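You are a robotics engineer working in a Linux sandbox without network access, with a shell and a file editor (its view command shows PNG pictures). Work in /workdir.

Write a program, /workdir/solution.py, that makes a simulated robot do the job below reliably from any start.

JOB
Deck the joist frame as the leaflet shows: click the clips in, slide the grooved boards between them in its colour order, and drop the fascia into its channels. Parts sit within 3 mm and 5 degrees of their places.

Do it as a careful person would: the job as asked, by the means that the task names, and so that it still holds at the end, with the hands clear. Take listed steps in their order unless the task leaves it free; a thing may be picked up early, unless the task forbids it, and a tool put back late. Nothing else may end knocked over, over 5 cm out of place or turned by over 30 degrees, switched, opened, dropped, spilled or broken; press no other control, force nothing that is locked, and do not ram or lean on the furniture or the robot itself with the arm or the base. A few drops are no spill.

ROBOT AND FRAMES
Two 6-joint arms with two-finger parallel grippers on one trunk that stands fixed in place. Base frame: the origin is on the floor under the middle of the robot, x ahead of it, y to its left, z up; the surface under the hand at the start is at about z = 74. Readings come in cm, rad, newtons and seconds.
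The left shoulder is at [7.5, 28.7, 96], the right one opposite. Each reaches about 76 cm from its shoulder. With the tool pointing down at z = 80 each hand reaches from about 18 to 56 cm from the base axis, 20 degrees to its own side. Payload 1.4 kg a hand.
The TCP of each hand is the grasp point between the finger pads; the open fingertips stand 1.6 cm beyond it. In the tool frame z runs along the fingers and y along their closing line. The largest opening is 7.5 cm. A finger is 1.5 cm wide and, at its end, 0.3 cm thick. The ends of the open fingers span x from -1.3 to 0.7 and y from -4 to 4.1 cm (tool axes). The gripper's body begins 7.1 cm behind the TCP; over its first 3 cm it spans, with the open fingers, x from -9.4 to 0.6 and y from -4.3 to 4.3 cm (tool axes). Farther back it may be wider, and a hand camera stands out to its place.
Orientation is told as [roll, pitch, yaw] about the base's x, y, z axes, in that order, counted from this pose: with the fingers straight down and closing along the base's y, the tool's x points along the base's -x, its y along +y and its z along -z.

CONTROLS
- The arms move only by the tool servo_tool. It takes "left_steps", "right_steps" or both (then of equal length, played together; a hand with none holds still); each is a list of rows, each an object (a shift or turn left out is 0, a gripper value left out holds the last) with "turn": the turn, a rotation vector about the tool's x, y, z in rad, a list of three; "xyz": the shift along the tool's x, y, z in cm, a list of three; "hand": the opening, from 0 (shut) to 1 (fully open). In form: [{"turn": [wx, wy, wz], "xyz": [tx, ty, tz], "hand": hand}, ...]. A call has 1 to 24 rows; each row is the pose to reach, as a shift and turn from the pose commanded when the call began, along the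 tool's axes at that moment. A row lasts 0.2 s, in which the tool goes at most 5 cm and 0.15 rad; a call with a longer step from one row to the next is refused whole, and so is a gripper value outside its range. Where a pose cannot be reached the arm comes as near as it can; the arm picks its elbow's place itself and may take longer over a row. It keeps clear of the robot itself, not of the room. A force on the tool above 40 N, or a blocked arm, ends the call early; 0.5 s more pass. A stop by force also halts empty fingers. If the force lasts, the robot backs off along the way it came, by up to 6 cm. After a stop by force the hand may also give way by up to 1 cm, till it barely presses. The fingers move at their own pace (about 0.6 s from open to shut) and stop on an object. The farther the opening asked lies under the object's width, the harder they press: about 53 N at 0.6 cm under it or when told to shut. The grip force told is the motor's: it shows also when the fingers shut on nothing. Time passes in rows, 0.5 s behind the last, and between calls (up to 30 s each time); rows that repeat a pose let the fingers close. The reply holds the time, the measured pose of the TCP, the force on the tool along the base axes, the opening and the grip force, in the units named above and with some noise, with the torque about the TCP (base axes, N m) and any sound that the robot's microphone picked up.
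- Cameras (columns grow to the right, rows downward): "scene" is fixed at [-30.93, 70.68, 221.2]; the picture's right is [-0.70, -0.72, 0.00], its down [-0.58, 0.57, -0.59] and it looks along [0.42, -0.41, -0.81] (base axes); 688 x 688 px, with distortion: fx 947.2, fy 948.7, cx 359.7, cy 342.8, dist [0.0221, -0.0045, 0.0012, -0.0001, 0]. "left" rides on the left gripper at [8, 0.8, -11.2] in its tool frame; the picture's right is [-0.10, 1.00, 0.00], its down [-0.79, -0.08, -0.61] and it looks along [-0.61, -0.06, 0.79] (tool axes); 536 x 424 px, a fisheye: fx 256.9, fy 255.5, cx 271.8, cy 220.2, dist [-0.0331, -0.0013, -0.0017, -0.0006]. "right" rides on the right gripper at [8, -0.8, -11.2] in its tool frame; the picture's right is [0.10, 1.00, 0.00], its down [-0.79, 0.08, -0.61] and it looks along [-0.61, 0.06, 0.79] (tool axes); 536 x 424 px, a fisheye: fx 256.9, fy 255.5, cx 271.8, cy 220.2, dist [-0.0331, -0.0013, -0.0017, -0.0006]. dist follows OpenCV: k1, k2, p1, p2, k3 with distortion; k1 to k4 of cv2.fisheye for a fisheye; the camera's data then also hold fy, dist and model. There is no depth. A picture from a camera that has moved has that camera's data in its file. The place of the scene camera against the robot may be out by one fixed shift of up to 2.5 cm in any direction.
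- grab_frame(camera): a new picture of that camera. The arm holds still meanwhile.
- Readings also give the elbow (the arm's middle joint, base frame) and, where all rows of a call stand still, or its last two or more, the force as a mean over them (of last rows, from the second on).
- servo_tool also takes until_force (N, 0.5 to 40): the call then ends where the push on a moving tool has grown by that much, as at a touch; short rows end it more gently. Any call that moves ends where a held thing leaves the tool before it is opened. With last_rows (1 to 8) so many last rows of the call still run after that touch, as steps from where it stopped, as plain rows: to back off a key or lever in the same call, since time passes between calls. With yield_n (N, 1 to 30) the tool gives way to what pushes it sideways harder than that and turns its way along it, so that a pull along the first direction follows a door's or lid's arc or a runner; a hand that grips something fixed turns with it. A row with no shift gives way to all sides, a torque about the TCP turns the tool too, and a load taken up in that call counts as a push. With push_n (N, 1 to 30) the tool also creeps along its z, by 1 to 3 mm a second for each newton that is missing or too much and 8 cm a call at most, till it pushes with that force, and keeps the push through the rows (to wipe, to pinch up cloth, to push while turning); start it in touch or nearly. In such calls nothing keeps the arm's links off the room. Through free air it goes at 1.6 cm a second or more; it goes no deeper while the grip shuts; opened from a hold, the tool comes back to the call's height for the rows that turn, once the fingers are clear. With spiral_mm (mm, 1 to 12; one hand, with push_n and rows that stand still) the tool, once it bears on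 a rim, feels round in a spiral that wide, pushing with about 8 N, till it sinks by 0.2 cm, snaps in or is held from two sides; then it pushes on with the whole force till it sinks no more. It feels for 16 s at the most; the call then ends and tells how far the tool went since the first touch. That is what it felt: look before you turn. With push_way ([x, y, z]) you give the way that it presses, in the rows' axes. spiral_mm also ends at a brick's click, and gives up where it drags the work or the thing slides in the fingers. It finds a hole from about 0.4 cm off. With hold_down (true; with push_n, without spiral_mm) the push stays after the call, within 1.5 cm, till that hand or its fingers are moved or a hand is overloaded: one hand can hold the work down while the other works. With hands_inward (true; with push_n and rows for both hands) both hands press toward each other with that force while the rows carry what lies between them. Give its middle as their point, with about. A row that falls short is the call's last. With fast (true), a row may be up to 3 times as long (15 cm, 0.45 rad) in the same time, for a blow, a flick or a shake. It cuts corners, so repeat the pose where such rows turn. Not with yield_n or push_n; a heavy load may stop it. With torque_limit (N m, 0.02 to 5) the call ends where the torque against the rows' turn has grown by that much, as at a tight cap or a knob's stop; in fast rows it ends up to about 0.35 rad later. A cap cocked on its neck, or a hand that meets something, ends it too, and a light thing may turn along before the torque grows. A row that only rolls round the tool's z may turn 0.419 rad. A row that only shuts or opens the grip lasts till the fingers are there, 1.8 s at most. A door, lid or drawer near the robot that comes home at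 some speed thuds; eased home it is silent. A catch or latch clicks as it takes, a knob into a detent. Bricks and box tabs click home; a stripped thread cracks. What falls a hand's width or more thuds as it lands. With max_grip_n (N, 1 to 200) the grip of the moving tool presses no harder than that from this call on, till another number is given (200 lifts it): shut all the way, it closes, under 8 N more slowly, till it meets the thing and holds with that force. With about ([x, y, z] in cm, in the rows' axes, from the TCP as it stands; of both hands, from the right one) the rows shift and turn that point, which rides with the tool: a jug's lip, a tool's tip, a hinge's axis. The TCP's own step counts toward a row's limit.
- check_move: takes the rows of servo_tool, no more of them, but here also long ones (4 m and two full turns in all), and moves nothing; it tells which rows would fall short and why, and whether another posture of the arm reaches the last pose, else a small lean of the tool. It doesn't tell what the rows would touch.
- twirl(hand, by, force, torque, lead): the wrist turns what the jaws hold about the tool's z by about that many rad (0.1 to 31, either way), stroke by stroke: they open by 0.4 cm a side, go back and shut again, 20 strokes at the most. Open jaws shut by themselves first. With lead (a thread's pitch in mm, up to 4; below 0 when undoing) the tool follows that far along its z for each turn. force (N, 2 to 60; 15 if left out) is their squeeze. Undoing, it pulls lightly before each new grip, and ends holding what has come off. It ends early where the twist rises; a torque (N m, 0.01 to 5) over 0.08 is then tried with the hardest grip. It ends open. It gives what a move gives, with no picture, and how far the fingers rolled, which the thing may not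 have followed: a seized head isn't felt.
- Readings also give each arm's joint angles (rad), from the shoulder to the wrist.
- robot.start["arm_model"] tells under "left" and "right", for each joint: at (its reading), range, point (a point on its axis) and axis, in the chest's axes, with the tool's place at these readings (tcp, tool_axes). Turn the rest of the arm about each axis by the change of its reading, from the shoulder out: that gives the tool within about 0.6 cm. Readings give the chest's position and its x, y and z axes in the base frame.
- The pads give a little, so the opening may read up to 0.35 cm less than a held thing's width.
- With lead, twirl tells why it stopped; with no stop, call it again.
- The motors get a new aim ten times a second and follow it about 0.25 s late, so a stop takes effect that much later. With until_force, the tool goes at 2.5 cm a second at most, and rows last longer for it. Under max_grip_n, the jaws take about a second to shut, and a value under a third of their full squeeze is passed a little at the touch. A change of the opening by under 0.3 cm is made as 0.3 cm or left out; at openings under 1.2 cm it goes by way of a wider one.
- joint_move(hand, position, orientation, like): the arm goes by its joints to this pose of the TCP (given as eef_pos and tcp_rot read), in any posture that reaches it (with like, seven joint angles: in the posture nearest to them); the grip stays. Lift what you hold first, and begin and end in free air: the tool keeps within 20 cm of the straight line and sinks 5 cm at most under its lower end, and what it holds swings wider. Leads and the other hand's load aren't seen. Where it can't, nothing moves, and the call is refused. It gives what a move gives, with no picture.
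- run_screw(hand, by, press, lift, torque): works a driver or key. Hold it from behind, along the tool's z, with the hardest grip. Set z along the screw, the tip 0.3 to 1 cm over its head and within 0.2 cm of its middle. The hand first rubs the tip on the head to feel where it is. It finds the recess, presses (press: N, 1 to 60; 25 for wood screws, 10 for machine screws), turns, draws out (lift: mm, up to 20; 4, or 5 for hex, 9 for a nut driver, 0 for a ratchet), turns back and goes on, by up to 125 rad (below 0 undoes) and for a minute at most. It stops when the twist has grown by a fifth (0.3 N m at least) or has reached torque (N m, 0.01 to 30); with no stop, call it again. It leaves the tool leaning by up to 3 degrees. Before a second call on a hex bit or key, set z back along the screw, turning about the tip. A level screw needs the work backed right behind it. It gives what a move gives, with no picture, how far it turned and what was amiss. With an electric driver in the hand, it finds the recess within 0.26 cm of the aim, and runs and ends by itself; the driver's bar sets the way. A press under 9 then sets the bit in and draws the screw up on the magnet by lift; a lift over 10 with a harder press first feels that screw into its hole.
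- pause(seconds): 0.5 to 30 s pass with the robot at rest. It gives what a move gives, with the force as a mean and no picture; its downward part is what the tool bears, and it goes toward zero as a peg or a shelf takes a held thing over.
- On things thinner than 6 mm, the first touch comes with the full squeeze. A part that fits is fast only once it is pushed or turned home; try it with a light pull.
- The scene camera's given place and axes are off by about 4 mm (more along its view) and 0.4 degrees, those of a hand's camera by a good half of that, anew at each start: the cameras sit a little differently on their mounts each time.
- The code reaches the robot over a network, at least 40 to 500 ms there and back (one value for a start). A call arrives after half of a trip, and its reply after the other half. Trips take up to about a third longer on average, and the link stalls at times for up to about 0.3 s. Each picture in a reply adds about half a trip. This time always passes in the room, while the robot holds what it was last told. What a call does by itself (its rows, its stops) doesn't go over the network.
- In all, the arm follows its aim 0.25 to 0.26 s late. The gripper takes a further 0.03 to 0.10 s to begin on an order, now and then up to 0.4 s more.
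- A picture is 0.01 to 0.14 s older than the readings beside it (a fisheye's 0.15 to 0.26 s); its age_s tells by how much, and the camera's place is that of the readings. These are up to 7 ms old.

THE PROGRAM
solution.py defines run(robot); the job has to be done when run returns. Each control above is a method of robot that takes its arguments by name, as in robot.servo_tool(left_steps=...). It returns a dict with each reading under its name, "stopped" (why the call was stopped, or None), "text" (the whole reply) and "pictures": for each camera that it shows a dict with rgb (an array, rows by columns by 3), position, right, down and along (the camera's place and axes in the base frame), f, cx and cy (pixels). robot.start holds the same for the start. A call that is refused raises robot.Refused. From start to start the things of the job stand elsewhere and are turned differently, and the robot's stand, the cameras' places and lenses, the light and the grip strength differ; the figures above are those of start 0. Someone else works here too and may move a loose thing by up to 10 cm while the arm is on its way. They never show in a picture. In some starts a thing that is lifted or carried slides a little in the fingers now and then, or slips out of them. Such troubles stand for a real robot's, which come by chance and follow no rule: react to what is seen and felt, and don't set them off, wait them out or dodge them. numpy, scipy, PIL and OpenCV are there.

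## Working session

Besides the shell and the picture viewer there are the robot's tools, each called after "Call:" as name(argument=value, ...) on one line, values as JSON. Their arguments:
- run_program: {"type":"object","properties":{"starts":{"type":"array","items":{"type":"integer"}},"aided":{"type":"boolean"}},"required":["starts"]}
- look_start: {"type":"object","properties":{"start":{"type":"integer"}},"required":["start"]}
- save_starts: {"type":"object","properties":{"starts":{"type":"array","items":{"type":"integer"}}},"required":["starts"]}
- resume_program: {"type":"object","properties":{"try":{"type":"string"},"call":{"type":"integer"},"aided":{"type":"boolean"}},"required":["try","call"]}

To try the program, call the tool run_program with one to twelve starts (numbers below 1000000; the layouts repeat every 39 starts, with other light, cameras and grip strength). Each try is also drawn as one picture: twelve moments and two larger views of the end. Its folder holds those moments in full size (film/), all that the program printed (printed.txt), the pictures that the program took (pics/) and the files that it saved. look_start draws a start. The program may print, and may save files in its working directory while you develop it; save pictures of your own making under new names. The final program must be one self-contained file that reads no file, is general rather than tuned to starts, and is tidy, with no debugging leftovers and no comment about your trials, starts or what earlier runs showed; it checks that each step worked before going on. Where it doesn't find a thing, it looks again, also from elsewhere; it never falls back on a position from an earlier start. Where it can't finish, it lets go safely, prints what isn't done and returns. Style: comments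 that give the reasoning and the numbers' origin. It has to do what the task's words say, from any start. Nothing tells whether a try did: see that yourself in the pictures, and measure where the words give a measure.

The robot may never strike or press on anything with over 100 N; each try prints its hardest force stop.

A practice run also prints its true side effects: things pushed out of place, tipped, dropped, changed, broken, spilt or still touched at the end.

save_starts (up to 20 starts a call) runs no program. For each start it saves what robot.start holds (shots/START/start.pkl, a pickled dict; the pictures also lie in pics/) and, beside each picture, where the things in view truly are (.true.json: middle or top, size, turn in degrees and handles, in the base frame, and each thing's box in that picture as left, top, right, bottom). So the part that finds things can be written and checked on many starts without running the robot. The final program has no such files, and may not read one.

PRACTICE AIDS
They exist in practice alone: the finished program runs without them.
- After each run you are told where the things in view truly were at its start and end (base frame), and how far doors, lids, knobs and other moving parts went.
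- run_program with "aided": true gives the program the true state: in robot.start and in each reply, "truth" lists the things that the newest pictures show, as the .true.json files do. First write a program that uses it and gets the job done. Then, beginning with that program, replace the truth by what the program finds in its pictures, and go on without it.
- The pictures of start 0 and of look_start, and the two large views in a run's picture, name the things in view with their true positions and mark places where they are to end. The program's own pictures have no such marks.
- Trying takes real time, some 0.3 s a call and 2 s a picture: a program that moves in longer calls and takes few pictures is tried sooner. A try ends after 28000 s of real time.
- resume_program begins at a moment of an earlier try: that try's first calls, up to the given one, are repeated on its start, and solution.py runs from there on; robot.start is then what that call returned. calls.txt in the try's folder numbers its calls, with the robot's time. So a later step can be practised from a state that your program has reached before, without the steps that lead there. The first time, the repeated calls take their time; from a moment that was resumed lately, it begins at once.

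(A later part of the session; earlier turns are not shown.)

```bash
cd /workdir && cat src/30_parts.py src/40_hand.py
```

```text
# ---------------------------------------------------------------------------
# The kit's measures, taken from pictures of it from several sides
# ---------------------------------------------------------------------------

TABLE = 74.0
# Frame axes: origin on the joists' top amid the eight slots, x towards the back stop, y to the left.
FRAME_HEIGHT = 5.0
JOIST_X, JOIST_HALF = 5.0, 1.91
SLOT_YS = (9.6, 3.2, -3.2, -9.6)
SLOT_HALF = (0.8, 0.3)
RAIL_IN, RAIL_OUT, RAIL_FRONT, RAIL_BACK = 11.52, 13.67, -8.55, 10.45
STOP_X, STOP_TOP = 8.55, 2.9
FRAME_BOXES = [((-10.65, RAIL_BACK), (-RAIL_OUT, RAIL_OUT), (-FRAME_HEIGHT, 0)),
               ((-8.5, RAIL_BACK), (-RAIL_IN, RAIL_IN), (0, STOP_TOP))]
FRAME_SOLIDS = [((x - JOIST_HALF, x + JOIST_HALF), (-RAIL_IN, RAIL_IN), (-FRAME_HEIGHT, 0)) for x in (-JOIST_X, JOIST_X)] + \
               [((RAIL_FRONT, RAIL_BACK), y, (-FRAME_HEIGHT, 0)) for y in ((-RAIL_OUT, -RAIL_IN), (RAIL_IN, RAIL_OUT))] + \
               [((STOP_X, RAIL_BACK), (-RAIL_IN, RAIL_IN), (-FRAME_HEIGHT, STOP_TOP))]
LEAFLET_BOX = ((17, 35), (-34, 16), (-FRAME_HEIGHT, 22))  # it stands behind the frame and leans away
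# The robot's own platform and shoulders, in base axes, with the margin that it keeps from them.
ROBOT_BOXES = [((-15, 15.7), (-45.5, 45.5), (TABLE, 90))] + [((0, 10.5), (y - 4.5, y + 4.5), (90, 104)) for y in (-30, 30)]
BOARD, GROOVE = (17.0, 5.6, 2.5), (-1.57, -0.82)  # the grooves' heights count from the board's top
HOME = 0.15  # a board counts as home this near the back stop: half of what the job allows
# Holder axes: origin amid its top, x along the clips' fins.
HOLDER_SEATS = [(x, y) for x in (-2.5, 2.5) for y in (5.7, 1.9, -1.9, -5.7)]
# Clip axes: origin where the fin stands on the wood, x along the fin.
CLIP_TOP, CLIP_TENON = 2.45, 1.2
CLIP_BOX = ((-1.3, 1.3), (-0.95, 0.95), (-CLIP_TENON, CLIP_TOP))


def prism(plan, heights):
    """Corners of an upright prism whose plan is mirrored about x and y."""
    return np.array([(a * x, b * y, z) for x, y in plan for a in (1, -1) for b in (1, -1) for z in heights])


CLIP_PARTS = [prism([(0.77, 0.29)], (-CLIP_TENON, 0)),          # tenon
              prism([(0.81, 0.34), (1.3, 0.1)], (0, CLIP_TOP)),  # fin
              prism([(0.55, 0.94), (1.3, 0.6)], (1.14, 1.34))]   # wings


def clip_solids(x, y, z=0.0):
    """Boxes round a standing clip's fin and wings, with 1.5 mm to spare."""
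    return [((x - 1.45, x + 1.45), (y - 0.45, y + 0.45), (z - 0.2, z + CLIP_TOP + 0.15)),
            ((x - 1.45, x + 1.45), (y - 1.1, y + 1.1), (z + 0.95, z + 1.55))]


def laid_box(lane, short, spare=0.0):
    """The box round a board that lies in a lane, this far short of the back stop."""
    return grown(((STOP_X - short - BOARD[0], STOP_X - short), (lane - BOARD[1] / 2, lane + BOARD[1] / 2), (0, BOARD[2])), spare)


def frame_shape(extra_solids=(), extra_edges=()):
    edges = list(extra_edges)
    for x in (-JOIST_X, JOIST_X):
        for s in (-1, 1):
            edges.append(((x + s * JOIST_HALF, -RAIL_IN, 0), (x + s * JOIST_HALF, RAIL_IN, 0), (-s, 0, 0), 30))
            for y in SLOT_YS:
                dx, dy = s * SLOT_HALF[0], s * SLOT_HALF[1]
                edges.append(((x - 0.6, y + dy, 0), (x + 0.6, y + dy, 0), (0, s, 0), 4))
                edges.append(((x + dx, y - 0.1, 0), (x + dx, y + 0.1, 0), (s, 0, 0), 1))
    for s in (-1, 1):
        inner, outer = s * RAIL_IN, s * RAIL_OUT
        edges += [((RAIL_FRONT, outer, 0), (RAIL_BACK, outer, 0), (0, -s, 0), 30),
                  ((-3, inner, 0), (3, inner, 0), (0, s, 0), 10),
                  ((RAIL_FRONT, inner, 0), (-7, inner, 0), (0, s, 0), 3),
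                  ((RAIL_FRONT, inner, 0), (RAIL_FRONT, outer, 0), (1, 0, 0), 5),
                  ((STOP_X, inner, STOP_TOP), (RAIL_BACK, inner, STOP_TOP), (0, -s, 0), 3)]
    edges.append(((STOP_X, -RAIL_IN, STOP_TOP), (STOP_X, RAIL_IN, STOP_TOP), (1, 0, 0), 24))
    return Shape(edges, WOOD, FRAME_SOLIDS + list(extra_solids))


class Thing:
    """A loose box on the table. Its axes start amid its top; `T` is where it was last seen.

    `colour` is the shade of its top, and `spread` how far its hue may stray from that.
    """

    def __init__(self, name, size, tint, colour, spread=0.12):
        self.name, self.size, self.tint, self.colour, self.spread = name, size, tint, np.array(colour), spread
        self.box = ((-size[0] / 2, size[0] / 2), (-size[1] / 2, size[1] / 2), (-size[2], 0))
        self.height = TABLE + size[2]
        self.groove = GROOVE if size == BOARD else ()
        self.solids = []
        self.T = None

    def rest_at(self, T):
        self.T = shift(*T[:2, 3], self.height) @ spin(yaw=heading(T))

    def shape(self, seen=None):
        """The top's edges. Given its pose before the camera, those over a side in sight go by brightness."""
        edges, half = [], np.array([self.size[0] / 2, self.size[1] / 2, 0])
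        for axis in (0, 1):
            run = half * np.eye(3)[1 - axis]
            for out in (np.eye(3)[axis], -np.eye(3)[axis]):
                edges.append((half * out - run, half * out + run, -out, max(6, int(3 * self.size[1 - axis]))))
        shape = Shape(edges, self.tint, self.solids)
        if seen is not None:
            ways = inv(seen)[:3, 3] - shape.points
            # The side's height as an angle; 0.008 rad are two pixels.
            shape.tints[self.size[2] * (ways * -shape.bright).sum(1) / (ways ** 2).sum(1) > 0.008] = LIGHT
        return shape

    def likeness(self, colours):
        # The arms' shadows can halve the brightness, but leave the hue alone.
        return np.exp(-0.5 * norm((shade(colours) - self.colour) / (0.6, self.spread, self.spread), axis=-1) ** 2)

    def shows(self, view, fit):
        """Whether a fit has most of the outline in sight, on edges and round the right colour."""
        points = self.shape().points
        inner = apply(fit.T, np.vstack([0.4 * points, 0.85 * points]))
        pixels = view.project(inner[view.shows(inner)])
        likeness = np.quantile(self.likeness(sample(view.colour, pixels)), 0.7) if len(pixels) else 0
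        print(f'   {self.name} {fit.share:.2f}/{fit.count} like {likeness:.2f}')  #DBG
        return fit.count > 0.6 * len(points) and fit.share > 0.75 and likeness > 0.3


# Outline of the open right gripper as its camera sees it (tool axes; the left one is its mirror
# image): per finger the pad's far edge and the outer edge, each from the tip back.
FINGER_OUTLINES = {
    -1: ([(0.26, -3.78, 1.79), (-1.15, -3.75, 1.04), (-4.47, -3.92, -2.98)],
         [(0.58, -4.02, 1.59), (0.60, -4.50, -1.19), (0.52, -6.12, -4.90), (0.35, -6.27, -6.10)]),
    1: ([(0.33, 3.82, 1.73), (-0.75, 3.74, 1.39), (-5.04, 3.97, -3.61)],
        [(0.64, 4.01, 1.44), (0.64, 4.48, -1.20), (0.65, 6.28, -5.55)])}
FULL_GAP = 7.5


def finger_lines(mirror, gap):
    """Per finger: its side (+-1 along the tool's y) and both outlines at this opening."""
    for side, lines in FINGER_OUTLINES.items():
        closing = (0, side * (gap - FULL_GAP) / 2, 0)
        yield side * mirror, [(np.array(line) + closing) * (1, mirror, 1) for line in lines]


def hand_hull(mirror, gap):
    """Balls (centre in tool axes, radius) round the camera, its bracket, the wrist, the fingers and the body."""
    balls = [(8.8, -0.7 * mirror, -12.3, 2.0), (4, 0, -13, 1.0), (0, 0, -21, 4.5)]
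    for s in (-1, 1):
        balls += [(x, s * (gap / 2 + r), z, r) for x, z, r in ((0, 1.3, 0.15), (0.2, -1.2, 0.4), (-2.6, -1.2, 0.4),
                                                               (0, -3.5, 0.8), (-0.6, -5.5, 1.2), (-6, -5.5, 1.2))]
        balls.append((-8.4, s * 3.3, -8, 1.2))
    return np.array(balls)


def hand_boxes(gap):
    """Boxes (tool axes) round the fingers' ends, their roots, the body, the wrist and the camera."""
    tips, roots = gap / 2 + 0.9, gap / 2 + 2.6
    return [((-3.4, 0.9), (-tips, tips), (-1.3, 1.9)), ((-6.5, 0.9), (-roots, roots), (-7, -1.3)),
            ((-9.6, 2), (-5, 5), (-10.5, -6.5)), ((-6, 6), (-6, 6), (-28, -10.5)), ((0, 10.3), (-2.3, 2.3), (-14, -10.6))]


def finger_shape(mirror, gap):
    edges = []
    for side, lines in finger_lines(mirror, gap):
        for line, bright in zip(lines, (-side, side)):
            for a, b in zip(line, line[1:]):
                edges.append((a + 0.1 * (b - a), b - 0.1 * (b - a), (0, bright, 0), 8))
    return Shape(edges, LIGHT)


# ---------------------------------------------------------------------------
# Arms and hands
# ---------------------------------------------------------------------------

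JOINTS = [0, 1, 3, 4, 5, 6]  # the third of the seven readings is a dummy
STIFFNESS = np.array([80, 80, 80, 10, 10, 10])  # N m/rad, as the joints give under a push on the table
ELBOW = 0.6  # rad. The arm is straight at 0.25; bent this far it has 0.8 cm of reach to spare, at 0.9 rad 2.8 cm.
PLAY = np.array([0.012, 0.0, 0.025, 0.025, 0.025, 0.025])  # rad: a little over twice what friction holds each joint back


def camera_pose(picture):
    axes = np.array([picture[name] for name in ('right', 'down', 'along')]).T
    return pose(picture['position'], turned(rotvec(axes)))


class Arm:
    """The arm's kinematics, from the model that the robot gives at the start."""

    def __init__(self, start, side):
        model = start['arm_model'][side]
        chest = pose(start['chest position'], np.array(start['chest axes']).T)
        self.home = np.array(model['at'])[JOINTS]
        self.axes = np.array(model['axis'])[JOINTS] @ chest[:3, :3].T
        self.axes /= norm(self.axes, axis=1, keepdims=True)
        self.pivots = apply(chest, np.array(model['point'])[JOINTS])
        self.limits = np.array(model['range'])[JOINTS].T
        self.tool = chest @ pose(model['tcp'], turned(rotvec(np.array(model['tool_axes']).T)))

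    def forward(self, joints):
        """Tool pose and its Jacobian."""
        T, axes, pivots = np.eye(4), [], []
        for axis, pivot, R in zip(self.axes, self.pivots, turned(self.axes * (joints - self.home)[:, None])):
            axes.append(T[:3, :3] @ axis)
            pivots.append(apply(T, pivot))
            T = T @ pose(pivot - R @ pivot, R)
        T = T @ self.tool
        return T, np.vstack([np.cross(axes, T[:3, 3] - pivots).T, np.transpose(axes)])

    def solve(self, target, joints=None):
        """Joint angles for a tool pose, or None if it is out of reach."""
        joints = self.home if joints is None else joints
        scale = np.array([1, 1, 1, 20, 20, 20.0])  # a radian counts like the hand's length
        for _ in range(40):
            T, J = self.forward(joints)
            miss = np.r_[target[:3, 3] - T[:3, 3], rotvec(target[:3, :3] @ T[:3, :3].T)] * scale
            if norm(miss) < 0.005:
                return joints
            J = J * scale[:, None]
            step = J.T @ np.linalg.solve(J @ J.T + 0.2 * np.eye(6), miss)
            joints = np.clip(joints + step * min(1, 0.4 / np.abs(step).max()), *self.limits)
        return None

    def allows(self, joints, elbow):
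        """A solution with the elbow still bent by that much (rad) and no joint at its stop."""
        return joints is not None and joints[2] > elbow and \
            np.all(joints > self.limits[0] + 0.06) and np.all(joints < self.limits[1] - 0.06)


class Hand:
    """One hand. Poses given to it are true ones: `offset` and `twist` turn readings into them."""

    def __init__(self, robot, side):
        self.robot, self.side = robot, side
        self.mirror = 1 if side == 'right' else -1
        self.arm = Arm(robot.start, side)
        self.offset, self.twist = np.zeros(3), np.eye(3)
        self.table_colour = np.array([140.0, 128.0, 110.0])  # a first guess: the room's light is warm
        self.load = None  # the width of what it holds
        self.note(robot.start)
        self.aim = self.reading
        self.first_picture = robot.start['pictures'][side]
        self.mount = self.given_mount = inv(self.reading) @ camera_pose(self.first_picture)

    def note(self, reply):
        R = Rotation.from_euler('xyz', reply[self.side + '_tcp_rot']).as_matrix() @ DOWN
        self.reading = pose(reply[self.side + '_eef_pos'], R)
        self.joints = np.array(reply[self.side + '_joint angles'])[JOINTS]
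        self.force = np.array(reply[self.side + '_wrist_force'])
        self.gap = reply[self.side + '_finger_gap']
        self.reply = reply

    @property
    def pose(self):
        return self.as_true(self.reading)

    @property
    def camera(self):
        return self.pose @ self.mount

    def as_true(self, T):
        return pose(T[:3, 3] + self.offset, self.twist @ T[:3, :3])

    def as_read(self, T):
        return pose(T[:3, 3] - self.offset, self.twist.T @ T[:3, :3])

    def correct(self, true_camera, reading=None):
        """Take over where a picture showed the camera to be (at an earlier reading, if given)."""
        T, reading = true_camera @ inv(self.mount), self.reading if reading is None else reading
        self.offset = T[:3, 3] - reading[:3, 3]
        self.twist = turned(rotvec(T[:3, :3] @ reading[:3, :3].T))

    def reaches(self, T, elbow=ELBOW):
        return self.arm.allows(self.arm.solve(self.as_read(T)), elbow)

    def strain(self, T):
        """What a pose costs: infinite out of reach, and something where the arm is stretched or its wrist wound up."""
        joints = self.arm.solve(self.as_read(T))
        if not self.arm.allows(joints, ELBOW):
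            return np.inf
        spare = min((joints - self.arm.limits[0]).min(), (self.arm.limits[1] - joints).min())
        return 5 * max(0, 1.1 - joints[2]) + 25 * max(0, 0.85 - joints[2]) + 10 * max(0, 0.25 - spare)

    def drawn_in(self, T):
        """The pose, drawn towards the shoulder until the elbow is well bent."""
        inward = (self.arm.pivots[0] - T[:3, 3]) * (1, 1, 0)
        steps = (pose(inward / norm(inward) * step) @ T for step in range(8))
        return next((step for step in steps if self.reaches(step, 0.75)), T)

    def detour(self, start, end):
        """Poses to pass on the way, if a straight line would run a joint into its stop: those of a move by the joints."""
        first, last = (self.arm.solve(self.as_read(T)) for T in (start, end))
        joints, parts = first, np.arange(1, 6) / 6
        for part in parts:
            if joints is not None:
                joints = self.arm.solve(self.as_read(between(start, end, part)), joints)
                joints = joints if self.arm.allows(joints, 0.3) else None
        if first is None or last is None or (joints is not None and np.abs(joints - last).max() < 1):
            return []
        vias = [self.as_true(self.arm.forward(first + part * (last - first))[0]) for part in parts]
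        print('   DETOUR')  #DBG
        return [pose((*T[:2, 3], between(start, end, part)[2, 3]), T[:3, :3]) for T, part in zip(vias, parts)]

    def told(self, words):
        return words in self.reply['text']

    def send(self, aims, gap=None, **options):
        """One call through these commanded poses; tells whether it ran to its end."""
        rows = []
        for aim in aims:
            step = inv(self.aim) @ aim
            rows.append({'xyz': step[:3, 3].tolist(), 'turn': rotvec(step).tolist()})
            if gap is not None:
                rows[-1]['hand'] = gap / FULL_GAP
        self.note(self.robot.servo_tool(**{self.side + '_steps': rows}, **options))
        # A call that is cut short leaves the command where the tool stands.
        whole = not self.reply['stopped'] and not self.told('out of reach') and not self.told('now the measured')
        self.aim = aims[-1] if whole else self.reading
        extra = [t for t in self.reply['text'].split('\n') if not t.startswith(('left_', 'right_', 'time_s', 'chest', 'left joints', 'right joints'))]  #DBG
        print(f"   {self.side[0]} t={self.reply['time_s']} n={len(rows)} at {self.pose[:3, 3]} lag {self.reading[:3, 3] - aims[-1][:3, 3]} F {self.force} gap {self.gap}/{self.reply[self.side + '_gripper_force']:.0f} { {k: v for k, v in options.items() if k != 'push_way'} or ''} {extra or ''}")  #DBG
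        if self.told('heard') and not self.told('heard: snap'): print('!', self.reply['time_s'], [t for t in extra if 'heard' in t])  #DBG
        if self.told('out of reach'):  # the arm is still swinging from its sudden halt
            self.note({**self.robot.pause(seconds=1.0), 'text': self.reply['text'], 'stopped': self.reply['stopped']})
            self.aim = self.reading
        if self.load and self.gap < 0.55 * self.load:
            self.load = None
            raise Slip(f'what the {self.side} hand held has slipped out')
        return whole

    def follow(self, aims, gap=None, pace=4.5, rest=1, **options):
        """Go through commanded poses in straight lines at up to `pace` cm a row, then rest some rows.

        The arms are springy and would swing on after a sudden stop, so each leg is eased in and out.
        """
        rows, last = [], self.aim
        for aim in aims:
            way, turn = aim[:3, 3] - last[:3, 3], rotvec(aim[:3, :3] @ last[:3, :3].T)
            count = int(np.ceil(np.pi / 2 * max(norm(way) / pace, norm(turn) / 0.14, 1e-6)))
            rows += [between(last, aim, part) for part in (1 - np.cos(np.pi * np.arange(1, count + 1) / count)) / 2]
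            last = aim
        rows += [last] * rest
        calls = np.array_split(np.arange(len(rows)), (len(rows) + 23) // 24)
        return all(self.send(rows[call[0]:call[-1] + 1], gap, **options) for call in calls)

    def move(self, *targets, **options):
        return self.follow([self.as_read(T) for T in targets], **options)

    def miss(self, target, point):
        """Shift and turn that would bring `point` (tool axes) to where it is with the tool at the target."""
        return ((target - self.pose) @ point)[:3, 3], rotvec(target[:3, :3] @ self.pose[:3, :3].T)

    def aimed_off(self, target, point, askew):
        """The command plus what the tool misses. A turn under `askew` (rad) would only be lost in the wrist's friction."""
        way, turn = self.miss(target, point)
        turn = turned(turn * (norm(turn) >= askew))
        return pose(self.aim[:3, 3] + way - (turn - np.eye(3)) @ self.pose[:3, :3] @ point[:3, 3], turn @ self.aim[:3, :3])

    def settle(self, target, within=0.1, tries=3, above=0.15, askew=0.015, point=shift()):
        """Joint friction leaves the tool some millimetres off its command, so aim off by what is missing.

        It is content with `point` `within` this distance sideways, up to `above` too high or low, and `askew`.
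        """
        for attempt in range(tries + 1):
            way, turn = self.miss(target, point)
            if norm(way[:2]) < within and abs(way[2]) < above and norm(turn) < askew:
                return True
            # Friction accounts for a centimetre; a tool that lags more is up against something.
            blocked = attempt and norm(self.aim[:3, 3] - self.reading[:3, 3]) > 1.8
            if attempt == tries or blocked or not self.follow([self.aimed_off(target, point, askew)], pace=1.5):
                return False

    def come_down(self, aim):
        """Reach a command from above, with each joint already turning the way that it turns to go further down.

        Friction then holds every joint back alike each time, and the tool goes on down without swerving.
        """
        joints = self.arm.solve(aim, self.joints)
        if joints is None:
            raise Setback(f'the {self.side} arm does not reach that far')
        rates = np.linalg.solve(self.arm.forward(joints)[1], (0, 0, -1, 0, 0, 0))
        run_up = shift(z=2.5) @ self.arm.forward(joints - np.where(rates > -0.001, PLAY, -PLAY))[0]
        self.follow([shift(z=1.5) @ self.aim, run_up, run_up, aim], pace=1.2, rest=2)

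    def press(self, point, force):
        """Push straight down through a point (tool axes) until the force has grown by this much.

        The wrist is far softer than the shoulder, so a command that just sinks would push askew.
        Instead each joint is told to turn as far as the load, and half as much again, would bend it.
        """
        before, joints = self.aim, self.arm.solve(self.aim, self.joints)
        joints = self.joints if joints is None else joints
        T, J = self.arm.forward(joints)
        push = (0, 0, -1.5 * force)
        bend = J.T @ np.r_[push, np.cross(T[:3, :3] @ point, push)] / 100 / STIFFNESS
        steps = [inv(T) @ self.arm.forward(joints + bend * row / 24)[0] for row in range(1, 25)]
        whole = self.send([before @ step for step in steps], until_force=force)
        sounds = self.reply['text']
        if whole:
            self.follow([before])
        return sounds

    def slide(self, way, **options):
        """Shift the command by this much along the base's axes."""
        return self.follow([pose(way) @ self.aim], **options)

    def grip(self, gap):
        self.load = None
        self.send([self.aim] * 3, gap)

    def view(self, picture, gap):
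        """A picture of this hand's camera with the hand's own parts masked."""
        view, to_camera = View(picture, self.table_colour), inv(self.mount)
        for side, lines in finger_lines(self.mirror, gap):
            for part in (slice(0, 2), slice(1, None)):
                view.cover(apply(to_camera, np.vstack([line[part] for line in lines])))
            root = ((-5, 0.6), side * (gap / 2 + np.array([0.25, 2.4])), (-7.5, -5))
            view.cover(apply(to_camera, corners(root)))
        # The rack and the body behind it, in slices, since the fisheye bends their edge.
        for y in np.arange(-4.8, 4, 1.6):
            view.cover(apply(to_camera, corners(((0, 0.7), (y, y + 1.6), (-14, -6.5)))))
        return view

    def look(self, masked=True):
        """A picture taken at rest: it is a quarter of a second old, so a swinging hand would be misplaced."""
        for _ in range(3):
            picture = self.robot.grab_frame(camera=self.side)['pictures'][self.side]
            moved = norm((self.reading @ self.given_mount)[:3, 3] - picture['position'])
            if moved < 0.22:
                break
            print('   swinging', moved)  #DBG
            self.note(self.robot.pause(seconds=0.5))
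        view = self.view(picture, self.gap) if masked else View(picture, self.table_colour)
        LOG.append(dict(side=self.side, picture=picture, reading=self.reading, pose=self.pose, mount=self.mount, white=self.table_colour, gap=self.gap, t=self.reply['time_s'], truth=getattr(self.robot, 'truth', None)))  #DBG
        print(f'   pic {len(LOG) - 1} {self.side}')  #DBG
        return view

    def calibrate(self):
        """The camera sits some 2 mm off its given place; its view of the open fingers tells how."""
        view = self.look(masked=False)
        # Turned about the camera, so that the slack stays a shift of 2 mm and a turn of 0.2 degrees.
        shape = finger_shape(self.mirror, self.gap)
        shape.points = shape.points - self.mount[:3, 3]
        to_eye = pose(self.mount[:3, 3])
        fit = search(view, shape, inv(self.mount) @ to_eye, (0.2, 0.2, 0.2, 0.2, 0.2, 0.2), radius=10)
        print('calib', self.side, fit.share, fit.count, show(to_eye @ inv(fit.T)))  #DBG
        if fit.share > 0.6:
            self.mount = to_eye @ inv(fit.T)
        return fit.share > 0.6
```

```bash
cd /workdir && cat src/50_room.py src/60_clips.py
```

```text
# ---------------------------------------------------------------------------
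# The work place: what is where
# ---------------------------------------------------------------------------

UP = np.array([0.0, 0.0, 1.0])
# Tool poses (x, y, z, lean) of the left hand from which its camera overlooks the table; the right
# hand's are their mirror images. An idle hand waits further out, so that the other can reach across the middle.
LOOKOUTS = [(31, 27, 102, 22), (25, 27, 102, 0), (36, 10, 102, 22), (38, 40, 100, 25), (26, 8, 102, 0)]
ASIDE = (28, 45, 102, 15)
# The fascia, 7.5 cm high, is the tallest thing on the table; fingers and load pass 2.5 cm over it.
CLEAR = TABLE + 10
TABLE_TOP = ((-30, 24), (-52, 41), (-8, 6))  # in frame axes; what lies further off belongs to other work


class Room:
    """Both hands and all that they have seen. The frame is screwed down, so it anchors every pose."""

    def __init__(self, robot):
        self.left, self.right = self.hands = Hand(robot, 'left'), Hand(robot, 'right')
        self.frame = None
        self.holder = Thing('clip holder', (10, 16, 2), WOOD, (-0.05, 0.19, 0.33))
        self.fascia = Thing('fascia', (25.6, 1.6, 7.5), LIGHT, (0.55, 0.0, 0.0))
        self.grey = Thing('grey board', BOARD, WARM, (-0.05, 0.06, 0.09), spread=0.05)
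        self.beige = Thing('beige board', BOARD, WOOD, (0.15, 0.18, 0.37))
        self.red = Thing('red board', BOARD, RED, (-0.8, 0.65, 0.28), spread=0.18)
        self.loose = [self.fascia, self.red, self.holder, self.beige, self.grey]  # the plainest to see first
        self.seats = list(HOLDER_SEATS)   # of the holder, with a clip in them
        self.parked = []                  # slots in which a clip stands loose
        self.clicked = []                 # slots in which a clip is home
        self.laid = {}                    # lanes with a board, and how far it is from home

    def other(self, hand):
        return self.left if hand is self.right else self.right

    # -- getting about ------------------------------------------------------

    def clearance(self, hand, T, gap, but=()):
        """Least distance of the hand in this pose from the things on the table and the robot's body."""
        balls = hand_hull(hand.mirror, gap)
        # The robot judges its distance from itself by the readings.
        boxes = [(T @ inv(hand.as_read(T)), box) for box in ROBOT_BOXES] + [(self.frame, LEAFLET_BOX)]
        boxes += [(self.frame, box) for box in FRAME_BOXES if 'frame' not in but]
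        boxes += [(thing.T, box) for thing in self.loose if thing.T is not None and thing not in but
                  for box in [thing.box] + thing.solids]
        centres = apply(T, balls[:, :3])
        return min((distance_to_box(centres, place, box) - balls[:, 3]).min() for place, box in boxes)

    def in_sight(self, hand, T, thing, place):
        """How much of the outline of a thing at this place the others leave in sight of a hand at T."""
        points, eye = apply(place, thing.shape().points), (T @ hand.mount)[:3, 3]
        hidden = [behind(apply(inv(other), points), apply(inv(other), eye), [grown(box, 0.6)]) for other, box in self.obstacles(thing)]
        return 1 - np.any(hidden, 0).mean()

    def travel(self, hand, target, gap=None, height=CLEAR + 2):
        """Up to `height` (of the TCP), across, and down to the target; the other hand makes way first."""
        other = self.other(hand)
        aside = self.lookout(other, ASIDE)
        if norm(other.pose[:3, 3] - aside[:3, 3]) > 4:
            self.go(other, aside)
        self.go(hand, target, gap, height)

    def go(self, hand, target, gap=None, height=CLEAR + 2):
        way = [target]
        if norm(hand.pose[:2, 3] - target[:2, 3]) > 3 or norm(rotvec(inv(hand.pose) @ target)) > 0.5:
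            up, over = (hand.drawn_in(shift(z=height - T[2, 3]) @ T) if T[2, 3] < height else None for T in (hand.pose, target))
            way = [up, *hand.detour(hand.pose if up is None else up, target if over is None else over), over, target]
            way = [T for T in way if T is not None]
        if not hand.move(*way, gap=gap, rest=2) and (hand.reply['stopped'] or norm((hand.pose - target)[:3]) > 1.5):
            raise Setback(f'the {hand.side} arm was stopped on its way')
        # In free air the tool is within a centimetre of its true command, whatever a press has left over.
        if norm(hand.aim[:3, 3] - hand.reading[:3, 3]) > 1.0:
            hand.aim = hand.reading

    def lookout(self, hand, where=LOOKOUTS[0]):
        x, y, z, lean = where
        return tool_at((x, -hand.mirror * y, z), lean)

    def withdraw(self, gap=None):
        """Both hands to their lookouts. The one that reaches further across goes first, or the other would bar its way."""
        for hand in sorted(self.hands, key=lambda hand: -hand.mirror * hand.pose[1, 3]):
            if norm((hand.pose - self.lookout(hand))[:3]) > 1.2:
                self.go(hand, self.lookout(hand))
            if gap is not None and abs(hand.gap - gap) > 0.5:
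                hand.grip(gap)

    # -- the frame ----------------------------------------------------------

    def fittings(self, but=None):
        """Boxes round the clips and boards on the frame, `but` the board in this lane."""
        solids = [box for slot in self.parked + self.clicked for box in clip_solids(*slot)]
        return solids + [laid_box(lane, short, 0 if short < HOME else 0.2) for lane, short in self.laid.items() if lane != but]

    def frame_edges(self, camera):
        """Boards that are home hide much of the frame, but serve in its stead: their tops are brighter than their sides."""
        eye, edges = (inv(self.frame) @ camera)[:3, 3], []
        for (tail, nose), sides, (_, top) in (laid_box(lane, 0) for lane, short in self.laid.items() if short < HOME):
            edges += [((tail, y, top), (nose, y, top), (0, -out, 0), 16) for y, out in zip(sides, (-1, 1)) if out * (eye[1] - y) > 3]
            if tail - eye[0] > 3:
                edges.append(((tail, sides[0] + 0.5, top), (tail, sides[1] - 0.5, top), (1, 0, 0), 6))
        return frame_shape(self.fittings(), edges)

    def spot_frame(self, hand, view):
        """The frame's pose before the camera, or None. The wrist may be tilted by 6 degrees from its reading."""
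        shape, guesses = frame_shape(), []
        for roll in (-4, 0, 4):
            for pitch in (-4, 0, 4):
                camera = pose(hand.camera[:3, 3], (spin(roll, pitch) @ hand.camera)[:3, :3])
                merit, T = sweep(view, camera, TABLE + FRAME_HEIGHT, shape, np.arange(-9, 10, 3))[0]
                guesses.append((merit, inv(camera) @ T))
        guesses.sort(key=lambda guess: -guess[0])
        fit = max((search(view, shape, T, (1.5, 1.5, 1.5, 3, 3, 3), 8) for _, T in guesses[:4]), key=Fit.hits)
        print('spot frame', fit.share, fit.count)  #DBG
        return fit.T if fit.share > 0.75 and fit.count > 150 else None

    def sight_frame(self, hand, view):
        """Correct the hand's pose by the frame in its picture; tells whether the frame showed."""
        shape, fits = self.frame_edges(hand.camera), []
        for camera, starts in ((hand.camera, 1), (hand.camera, 8), (hand.reading @ hand.mount, 16)):
            fits.append(search(view, shape, inv(camera) @ self.frame, (1, 1, 1, 3, 3, 3), starts=starts))
            if fits[-1].share > 0.85:
                break
        fit = max(fits, key=Fit.hits)
        good = fit.share > 0.7 and fit.count > 40
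        if good:
            hand.correct(self.frame @ inv(fit.T))
        print(f'   frame {fit.share:.2f}/{fit.count} {"" if good else "BAD "}offset {hand.offset} twist {np.degrees(rotvec(hand.twist))}')  #DBG
        return good

    def survey(self):
        """Calibrate both cameras and anchor the frame."""
        sightings = []
        for hand in self.hands:
            self.go(hand, self.lookout(hand), FULL_GAP)
        for hand in self.hands:
            calibrated = False
            for where in LOOKOUTS:
                if where != LOOKOUTS[0]:
                    self.travel(hand, self.lookout(hand, where))
                calibrated = calibrated or hand.calibrate()
                view = hand.look()
                seen = self.spot_frame(hand, view)
                if calibrated and seen is not None:
                    sightings.append((hand, view, inv(seen), hand.reading))
                    break
            else:
                raise Setback(f'the {hand.side} camera does not find the joist frame')
        # A hand's position reads far better than its turn, so the line between the hands gives the frame's heading.
        in_frame = np.array([(camera @ inv(hand.mount))[:2, 3] for hand, _, camera, _ in sightings])
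        as_read = np.array([reading[:2, 3] for *_, reading in sightings])
        self.frame = spin(yaw=np.angle(complex(*(as_read[0] - as_read[1])) / complex(*(in_frame[0] - in_frame[1])), True))
        self.frame[:3, 3] = (*(as_read.mean(0) - self.frame[:2, :2] @ in_frame.mean(0)), TABLE + FRAME_HEIGHT)
        print('frame', show(self.frame))  #DBG
        for hand, view, camera, reading in sightings:
            camera = self.frame @ camera
            hand.correct(camera, reading)
            # The commonest hue before the frame and beside it is the bare table's.
            top, seen = view.from_above(view.colour, camera, TABLE)
            off = np.abs(GRID - self.frame[:2, 3] + (4, 0))
            cells = top[seen & (off[..., 0] < 20) & (off[..., 1] < 36) & ((off[..., 0] > 13) | (off[..., 1] > 16))]
            hues = shade(cells)[:, 1:]
            alike = max((norm(hues - hue, axis=1) < 0.06 for hue in hues[::50]), key=np.sum)
            balance = np.median(cells[alike], 0) / MID
            hand.table_colour = hand.table_colour * balance
            view.colour /= balance
            print('table', hand.table_colour, alike.mean())  #DBG
        # The boards lie to the left of the frame, holder and fascia to its right.
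        for hand, view, camera, _ in sightings[::-1]:
            self.spot(view, self.frame @ camera, [t for t in self.loose if (t.size == BOARD) == (hand is self.left)])

    # -- loose things -------------------------------------------------------

    def obstacles(self, thing):
        """Poses and boxes of the frame and the other loose things."""
        return [(self.frame, box) for box in FRAME_BOXES] + \
               [(other.T, other.box) for other in self.loose if other is not thing and other.T is not None]

    def spot(self, view, camera, things):
        """Look all over one picture for these things."""
        self.holder.solids = [box for seat in self.seats for box in clip_solids(*seat)]
        free = view.free
        for thing in things:
            # What stands higher than its top hides it, and what is nearly as high could be taken for it.
            view.free = free.copy()
            for T, (x, y, (low, high)) in self.obstacles(thing):
                low = max(low, thing.height - 0.6 - T[2, 3])
                if low < high:
                    view.cover(apply(inv(camera) @ T, corners((x, y, (low, high)))), 1)
            shape, likeness = thing.shape(), thing.likeness(view.colour).astype(np.float32)
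            fits = [refine(view, thing.shape(inv(camera) @ T), inv(camera) @ T, (1, 1, 0.3, 1, 1, 4), (8, 6, 4, 3, 2, 2))
                    for _, T in sweep(view, camera, thing.height, shape, np.arange(-90, 90, 4), likeness, 4)]
            fits = [fit for fit in fits if distance_to_box((camera @ fit.T)[:3, 3], self.frame, TABLE_TOP) == 0 and
                    thing.shows(view, fit)]
            if fits:
                thing.rest_at(camera @ max(fits, key=Fit.hits).T)
                print('spotted', thing.name, show(thing.T))  #DBG
        view.free = free

    def review(self):
        """Somebody else works here too: see from the lookouts whether the loose things are still where they were."""
        self.withdraw(FULL_GAP)
        views = [(hand, hand.look()) for hand in self.hands]
        views = [(hand.camera, view) for hand, view in views if self.sight_frame(hand, view)]
        for thing in self.loose:
            shares = []
            for camera, view in views if thing.T is not None else []:
                view.blocks = [(inv(camera) @ T, [box]) for T, box in self.obstacles(thing)]
                fit = search(view, thing.shape(inv(camera) @ thing.T), inv(camera) @ thing.T, (0.5, 0.5, 0.2, 1, 1, 2), 6)
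                if fit.count > 0.5 * len(thing.shape().points):
                    shares.append(fit.share)
            print('   review', thing.name, np.array(shares))  #DBG
            if shares and max(shares) < 0.55:
                thing.T = None
        for camera, view in views:
            view.blocks = []
            self.spot(view, camera, [thing for thing in self.loose if thing.T is None])

    def find(self, thing):
        """Go from lookout to lookout until the thing is seen."""
        hands = self.hands if thing.size == BOARD else self.hands[::-1]
        for hand, where in itertools.product(hands, LOOKOUTS):
            if thing.T is not None:
                return
            self.travel(hand, self.lookout(hand, where), FULL_GAP)
            view = hand.look()
            self.sight_frame(hand, view)
            self.spot(view, hand.camera, [thing])
        if thing.T is None:
            raise Setback(f'the {thing.name} is nowhere to be seen')

    def sight(self, hand, thing):
        """From close by: update where the thing lies, and the hand's tilt and height by it."""
        view, narrow = hand.look(), thing is self.fascia
        if narrow:
            self.sight_frame(hand, view)
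        guess, before = inv(hand.camera) @ thing.T, thing.T
        view.blocks = [(inv(hand.camera) @ T, [grown(box, 0.3)]) for T, box in self.obstacles(thing)]
        for starts in (1, 8):
            fit = search(view, thing.shape(guess), guess, (1, 1, 0.4, 2, 1, 4) if narrow else (1, 1, 0.7, 2, 2, 4), starts=starts)
            if fit.share > 0.85:
                break
        if thing.groove and 0.5 < fit.share < 0.8:  # its grain can drown the faint edges of the grey one
            second = track(view, thing, fit.T, (0.3, 0.3, 0.3, 1, 1, 1.5))
            fit = second if second.share > 0.78 else fit
        moved = inv(guess) @ fit.T
        print(f'   {thing.name} {fit.share:.2f}/{fit.count} moved', show(moved))  #DBG
        if fit.count < 0.3 * len(thing.shape().points) or fit.share < (0.6 if narrow else 0.72):
            thing.T = None
            raise Setback(f'the {thing.name} is not where it was')
        if narrow:
            # Seen end on, it tells little but its heading and its place between the fingers.
            thing.T = thing.T @ shift(y=moved[1, 3]) @ spin(yaw=heading(moved))
        else:
            hand.correct(levelled(hand.camera, fit.T, thing.height))
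            thing.rest_at(hand.camera @ fit.T)
        print('   at', show(thing.T), 'twist', np.degrees(rotvec(hand.twist)))  #DBG
        if norm((thing.T - before)[:2, 3]) > 2.5:
            raise Setback(f'the {thing.name} has been moved')

# ---------------------------------------------------------------------------
# Clips
# ---------------------------------------------------------------------------

FINGERTIP = shift(0.6, 0, 1.6)  # its corner on the camera's side, the lowest point of a leaning finger
# The fingertips pinch the fin just above the wings, which end 1.34 cm up, and a little before its middle.
CLIP_GRIP, CLIP_GAP = (-0.35, 0, 1.5), 1.7
CLIP_LEANS = range(10, 55, 5)
SLOTS = [(x, y) for x in (JOIST_X, -JOIST_X) for y in SLOT_YS]  # the leaflet's order: far joist first
# The tenon has about a millimetre of play, as much as the arm's aim strays. After two misses, aim off by that.
AIMS_OFF = [(0, 0), (0, 0), (0, 0.1), (0, -0.1), (0.12, 0), (-0.12, 0)]


def clip_grasp(place, lean, above=0.0):
    return place @ shift(z=above) @ tool_at(CLIP_GRIP, lean) @ inv(FINGERTIP)


def between_pads(T):
    """A held thing's pose in tool axes as the pads leave it: centred, and turned about the closing line only."""
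    return shift(T[0, 3], 0, T[2, 3]) @ spin(pitch=np.degrees(np.arctan2(T[0, 2], T[2, 2])))


def facing_away(T):
    """Of a symmetric thing's two headings, the one that points away from the robot."""
    return T @ spin(yaw=180) if T[0, 0] < 0 else T


class Clipper:
    """Takes clips from the holder by their fins and clicks them into the joists."""

    def __init__(self, room):
        self.room = room
        self.hand = self.held = self.origin = self.target = None
        self.failures = []  # (hand, slot) for each clip that did not click

    def slot_pose(self, slot):
        return self.room.frame @ shift(*slot)

    def seat_pose(self, seat):
        return facing_away(self.room.holder.T @ shift(*seat))

    def grips(self, place, on):
        """The (hand, lean) pairs that can stand over this place `on` holder or frame and at it, with what each costs."""
        room, costs = self.room, {}
        for hand, lean in itertools.product(room.hands, CLIP_LEANS):
            low = clip_grasp(place, lean)
            if room.clearance(hand, low, CLIP_GAP, [on]) > 1.2 and hand.reaches(low) and hand.reaches(shift(z=3.5) @ low) and \
                    (on == 'frame' or room.in_sight(hand, shift(z=1.5) @ low, on, on.T) > 0.75):
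                # Much lean flattens the camera's view, a stretched arm is soft, and far across it crowds the other.
                costs[hand, lean] = abs(lean - 28) / 10 + hand.strain(low) + 0.1 * max(0, hand.mirror * place[1, 3] - 5)
        return costs

    def route(self, slot):
        """The next hop (source, hand, lean, target) of a clip on its way to this slot.

        Where no hand reaches both ends, the clip is first stood loose in a free slot, there to be taken anew.
        """
        room = self.room
        free = {s: self.grips(self.slot_pose(s), 'frame') for s in SLOTS if s not in room.clicked}
        for hand, spot in self.failures:
            free[spot] = {grip: cost + 4 * (grip[0] is hand) for grip, cost in free[spot].items()}
        if room.parked:
            sources = {('slot', s): free[s] for s in room.parked}
        else:
            room.find(room.holder)
            sources = {('seat', s): self.grips(self.seat_pose(s), room.holder) for s in room.seats}

        def hops(first, second):
            return [(first[grip] + second[grip], grip) for grip in first if grip in second]

        options = []
        for source, grips in sources.items():
            options += [(cost, source, *grip, slot) for cost, grip in hops(grips, free[slot])]
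            for relay in free:
                onward = [cost for cost, _ in hops(free[relay], free[slot])]
                if relay != slot and relay not in room.parked and onward:
                    extra = min(onward) + (5 if relay[0] == slot[0] else 9)
                    options += [(cost + extra, source, *grip, relay) for cost, grip in hops(grips, free[relay])]
        if not options:
            raise Setback('no hand can bring a clip to its slot')
        return min(options, key=lambda option: option[0])[1:]

    def take(self, source, hand, lean):
        """Pull a clip out of the holder or a slot, and note its pose in tool axes."""
        room, (kind, spot) = self.room, source

        def place():
            return self.seat_pose(spot) if kind == 'seat' else self.slot_pose(spot) @ shift(z=0.1)

        def sight():
            if kind == 'seat':
                room.sight(hand, room.holder)
            elif not room.sight_frame(hand, hand.look()):
                raise Setback('the frame does not show')

        room.travel(hand, hand.drawn_in(clip_grasp(place(), lean, 5 if kind == 'seat' else 4)), CLIP_GAP)
        sight()
        # Line up 0.8 cm over the fin's top, then come down astride it.
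        for _ in range(2):
            hand.settle(clip_grasp(place(), lean, 1.8), 0.15, above=0.3)
            sight()
            if norm((clip_grasp(place(), lean) - hand.pose)[:2, 3]) < 0.25:
                break
        hand.settle(clip_grasp(place(), lean), 0.25, 3, 0.2)
        print('  grasp off', show(inv(place()) @ hand.pose @ FINGERTIP))  #DBG
        hand.grip(0)
        if not 0.35 < hand.gap < 0.9:
            self.let_go(hand)
            raise Setback('the fingers missed the fin')
        self.hand, self.held, self.origin = hand, between_pads(inv(hand.pose) @ place()), hand.pose
        print('  held', show(self.held), 'tip', show(inv(self.held) @ FINGERTIP))  #DBG
        hand.load = hand.gap
        (room.seats if kind == 'seat' else room.parked).remove(spot)
        room.holder.solids = [box for seat in room.seats for box in clip_solids(*seat)]
        hand.slide(3 * UP, pace=0.9, rest=0)

    def let_go(self, hand):
        hand.grip(CLIP_GAP)
        hand.slide(3 * UP - hand.pose[:3, 2], pace=1.5)

    def sight_held(self, place):
        """Picture of frame and held clip: corrects the hand and the clip's pose in it, and gives that from this place."""
        hand = self.hand
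        view, guess = hand.look(), inv(hand.mount) @ self.held
        fit = refine(view, silhouette(view, guess, CLIP_PARTS), guess, (0.12, 0.03, 0.12, 0.5, 2, 0.5), (5, 3, 2, 2))
        print(f'   clip {fit.share:.2f}/{fit.count} moved {show(inv(guess) @ fit.T)}')  #DBG
        if fit.share > 0.6:
            self.held = hand.mount @ fit.T
        view.cover(apply(inv(hand.mount) @ self.held, corners(CLIP_BOX)), 2)
        if not self.room.sight_frame(hand, view):
            raise Setback('the frame does not show')
        return self.offset(place)

    def offset(self, place):
        print('  clip at', show(inv(place) @ self.hand.pose @ self.held))  #DBG
        return (inv(place) @ self.hand.pose @ self.held)[:3, 3]

    def set(self, slot, click):
        """Stand the held clip in a slot, and push it home if it is to stay there."""
        room, hand = self.room, self.hand
        room.travel(hand, hand.drawn_in(self.slot_pose(slot) @ shift(z=4.5) @ inv(self.held)), height=CLEAR + 4)
        self.sight_held(self.slot_pose(slot))
        hover = shift(z=CLIP_TENON + 0.45) @ inv(self.held)
        aim = hand.aimed_off(self.slot_pose(slot) @ hover, self.held, 0)
        for aim_off in AIMS_OFF:
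            place = self.slot_pose(slot) @ shift(*aim_off)
            for _ in range(4):
                hand.come_down(aim)
                off = self.sight_held(place)
                aim = hand.aimed_off(place @ shift(z=CLIP_TENON + 0.45) @ inv(self.held), self.held, 0.02)
                if norm(off[:2] / (0.12, 0.09)) < 1 and off[2] < CLIP_TENON + 0.9:
                    break
            # Unclicked, the clip stands 0.2 cm high. On the rim, this command makes a push of about 5 N.
            hand.slide(-(off[2] + 0.1) * UP, pace=0.5)
            if self.offset(place)[2] < 0.7:
                break
            print('! rim')  #DBG
            hand.slide(2.5 * UP, pace=1, rest=0)
        else:
            raise Setback('the clip does not find its slot')
        snapped = False
        for force in (22, 30):  # it takes 15 to 18 N
            if click and not snapped:
                snapped = 'snap' in hand.press(self.held[:3, 3], force)
        (room.clicked if snapped else room.parked).append(slot)
        self.let_go(hand)

    def fit(self, slot):
        for _ in range(4):
            if not (self.hand and self.hand.load):
                source, hand, lean, self.target = self.route(slot)
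                print('HOP', source, hand.side, lean, self.target)  #DBG
                self.take(source, hand, lean)
            if not self.hand.reaches(self.slot_pose(self.target) @ shift(z=2) @ inv(self.held), 0.5):
                free = [s for s in SLOTS if s not in self.room.clicked + self.room.parked]
                self.target = min(free, key=lambda s: self.hand.strain(self.slot_pose(s) @ shift(z=2) @ inv(self.held)))
            self.set(self.target, self.target == slot)
            if slot in self.room.clicked:
                self.failures = []
                return
            if self.target == slot:
                self.failures.append((self.hand, slot))
        raise Setback('the clip does not click')

    def put_back(self):
        if self.hand and self.hand.load:
            self.room.travel(self.hand, shift(z=4) @ self.origin, height=CLEAR + 4)
            self.hand.settle(shift(z=1) @ self.origin)
            self.let_go(self.hand)
```

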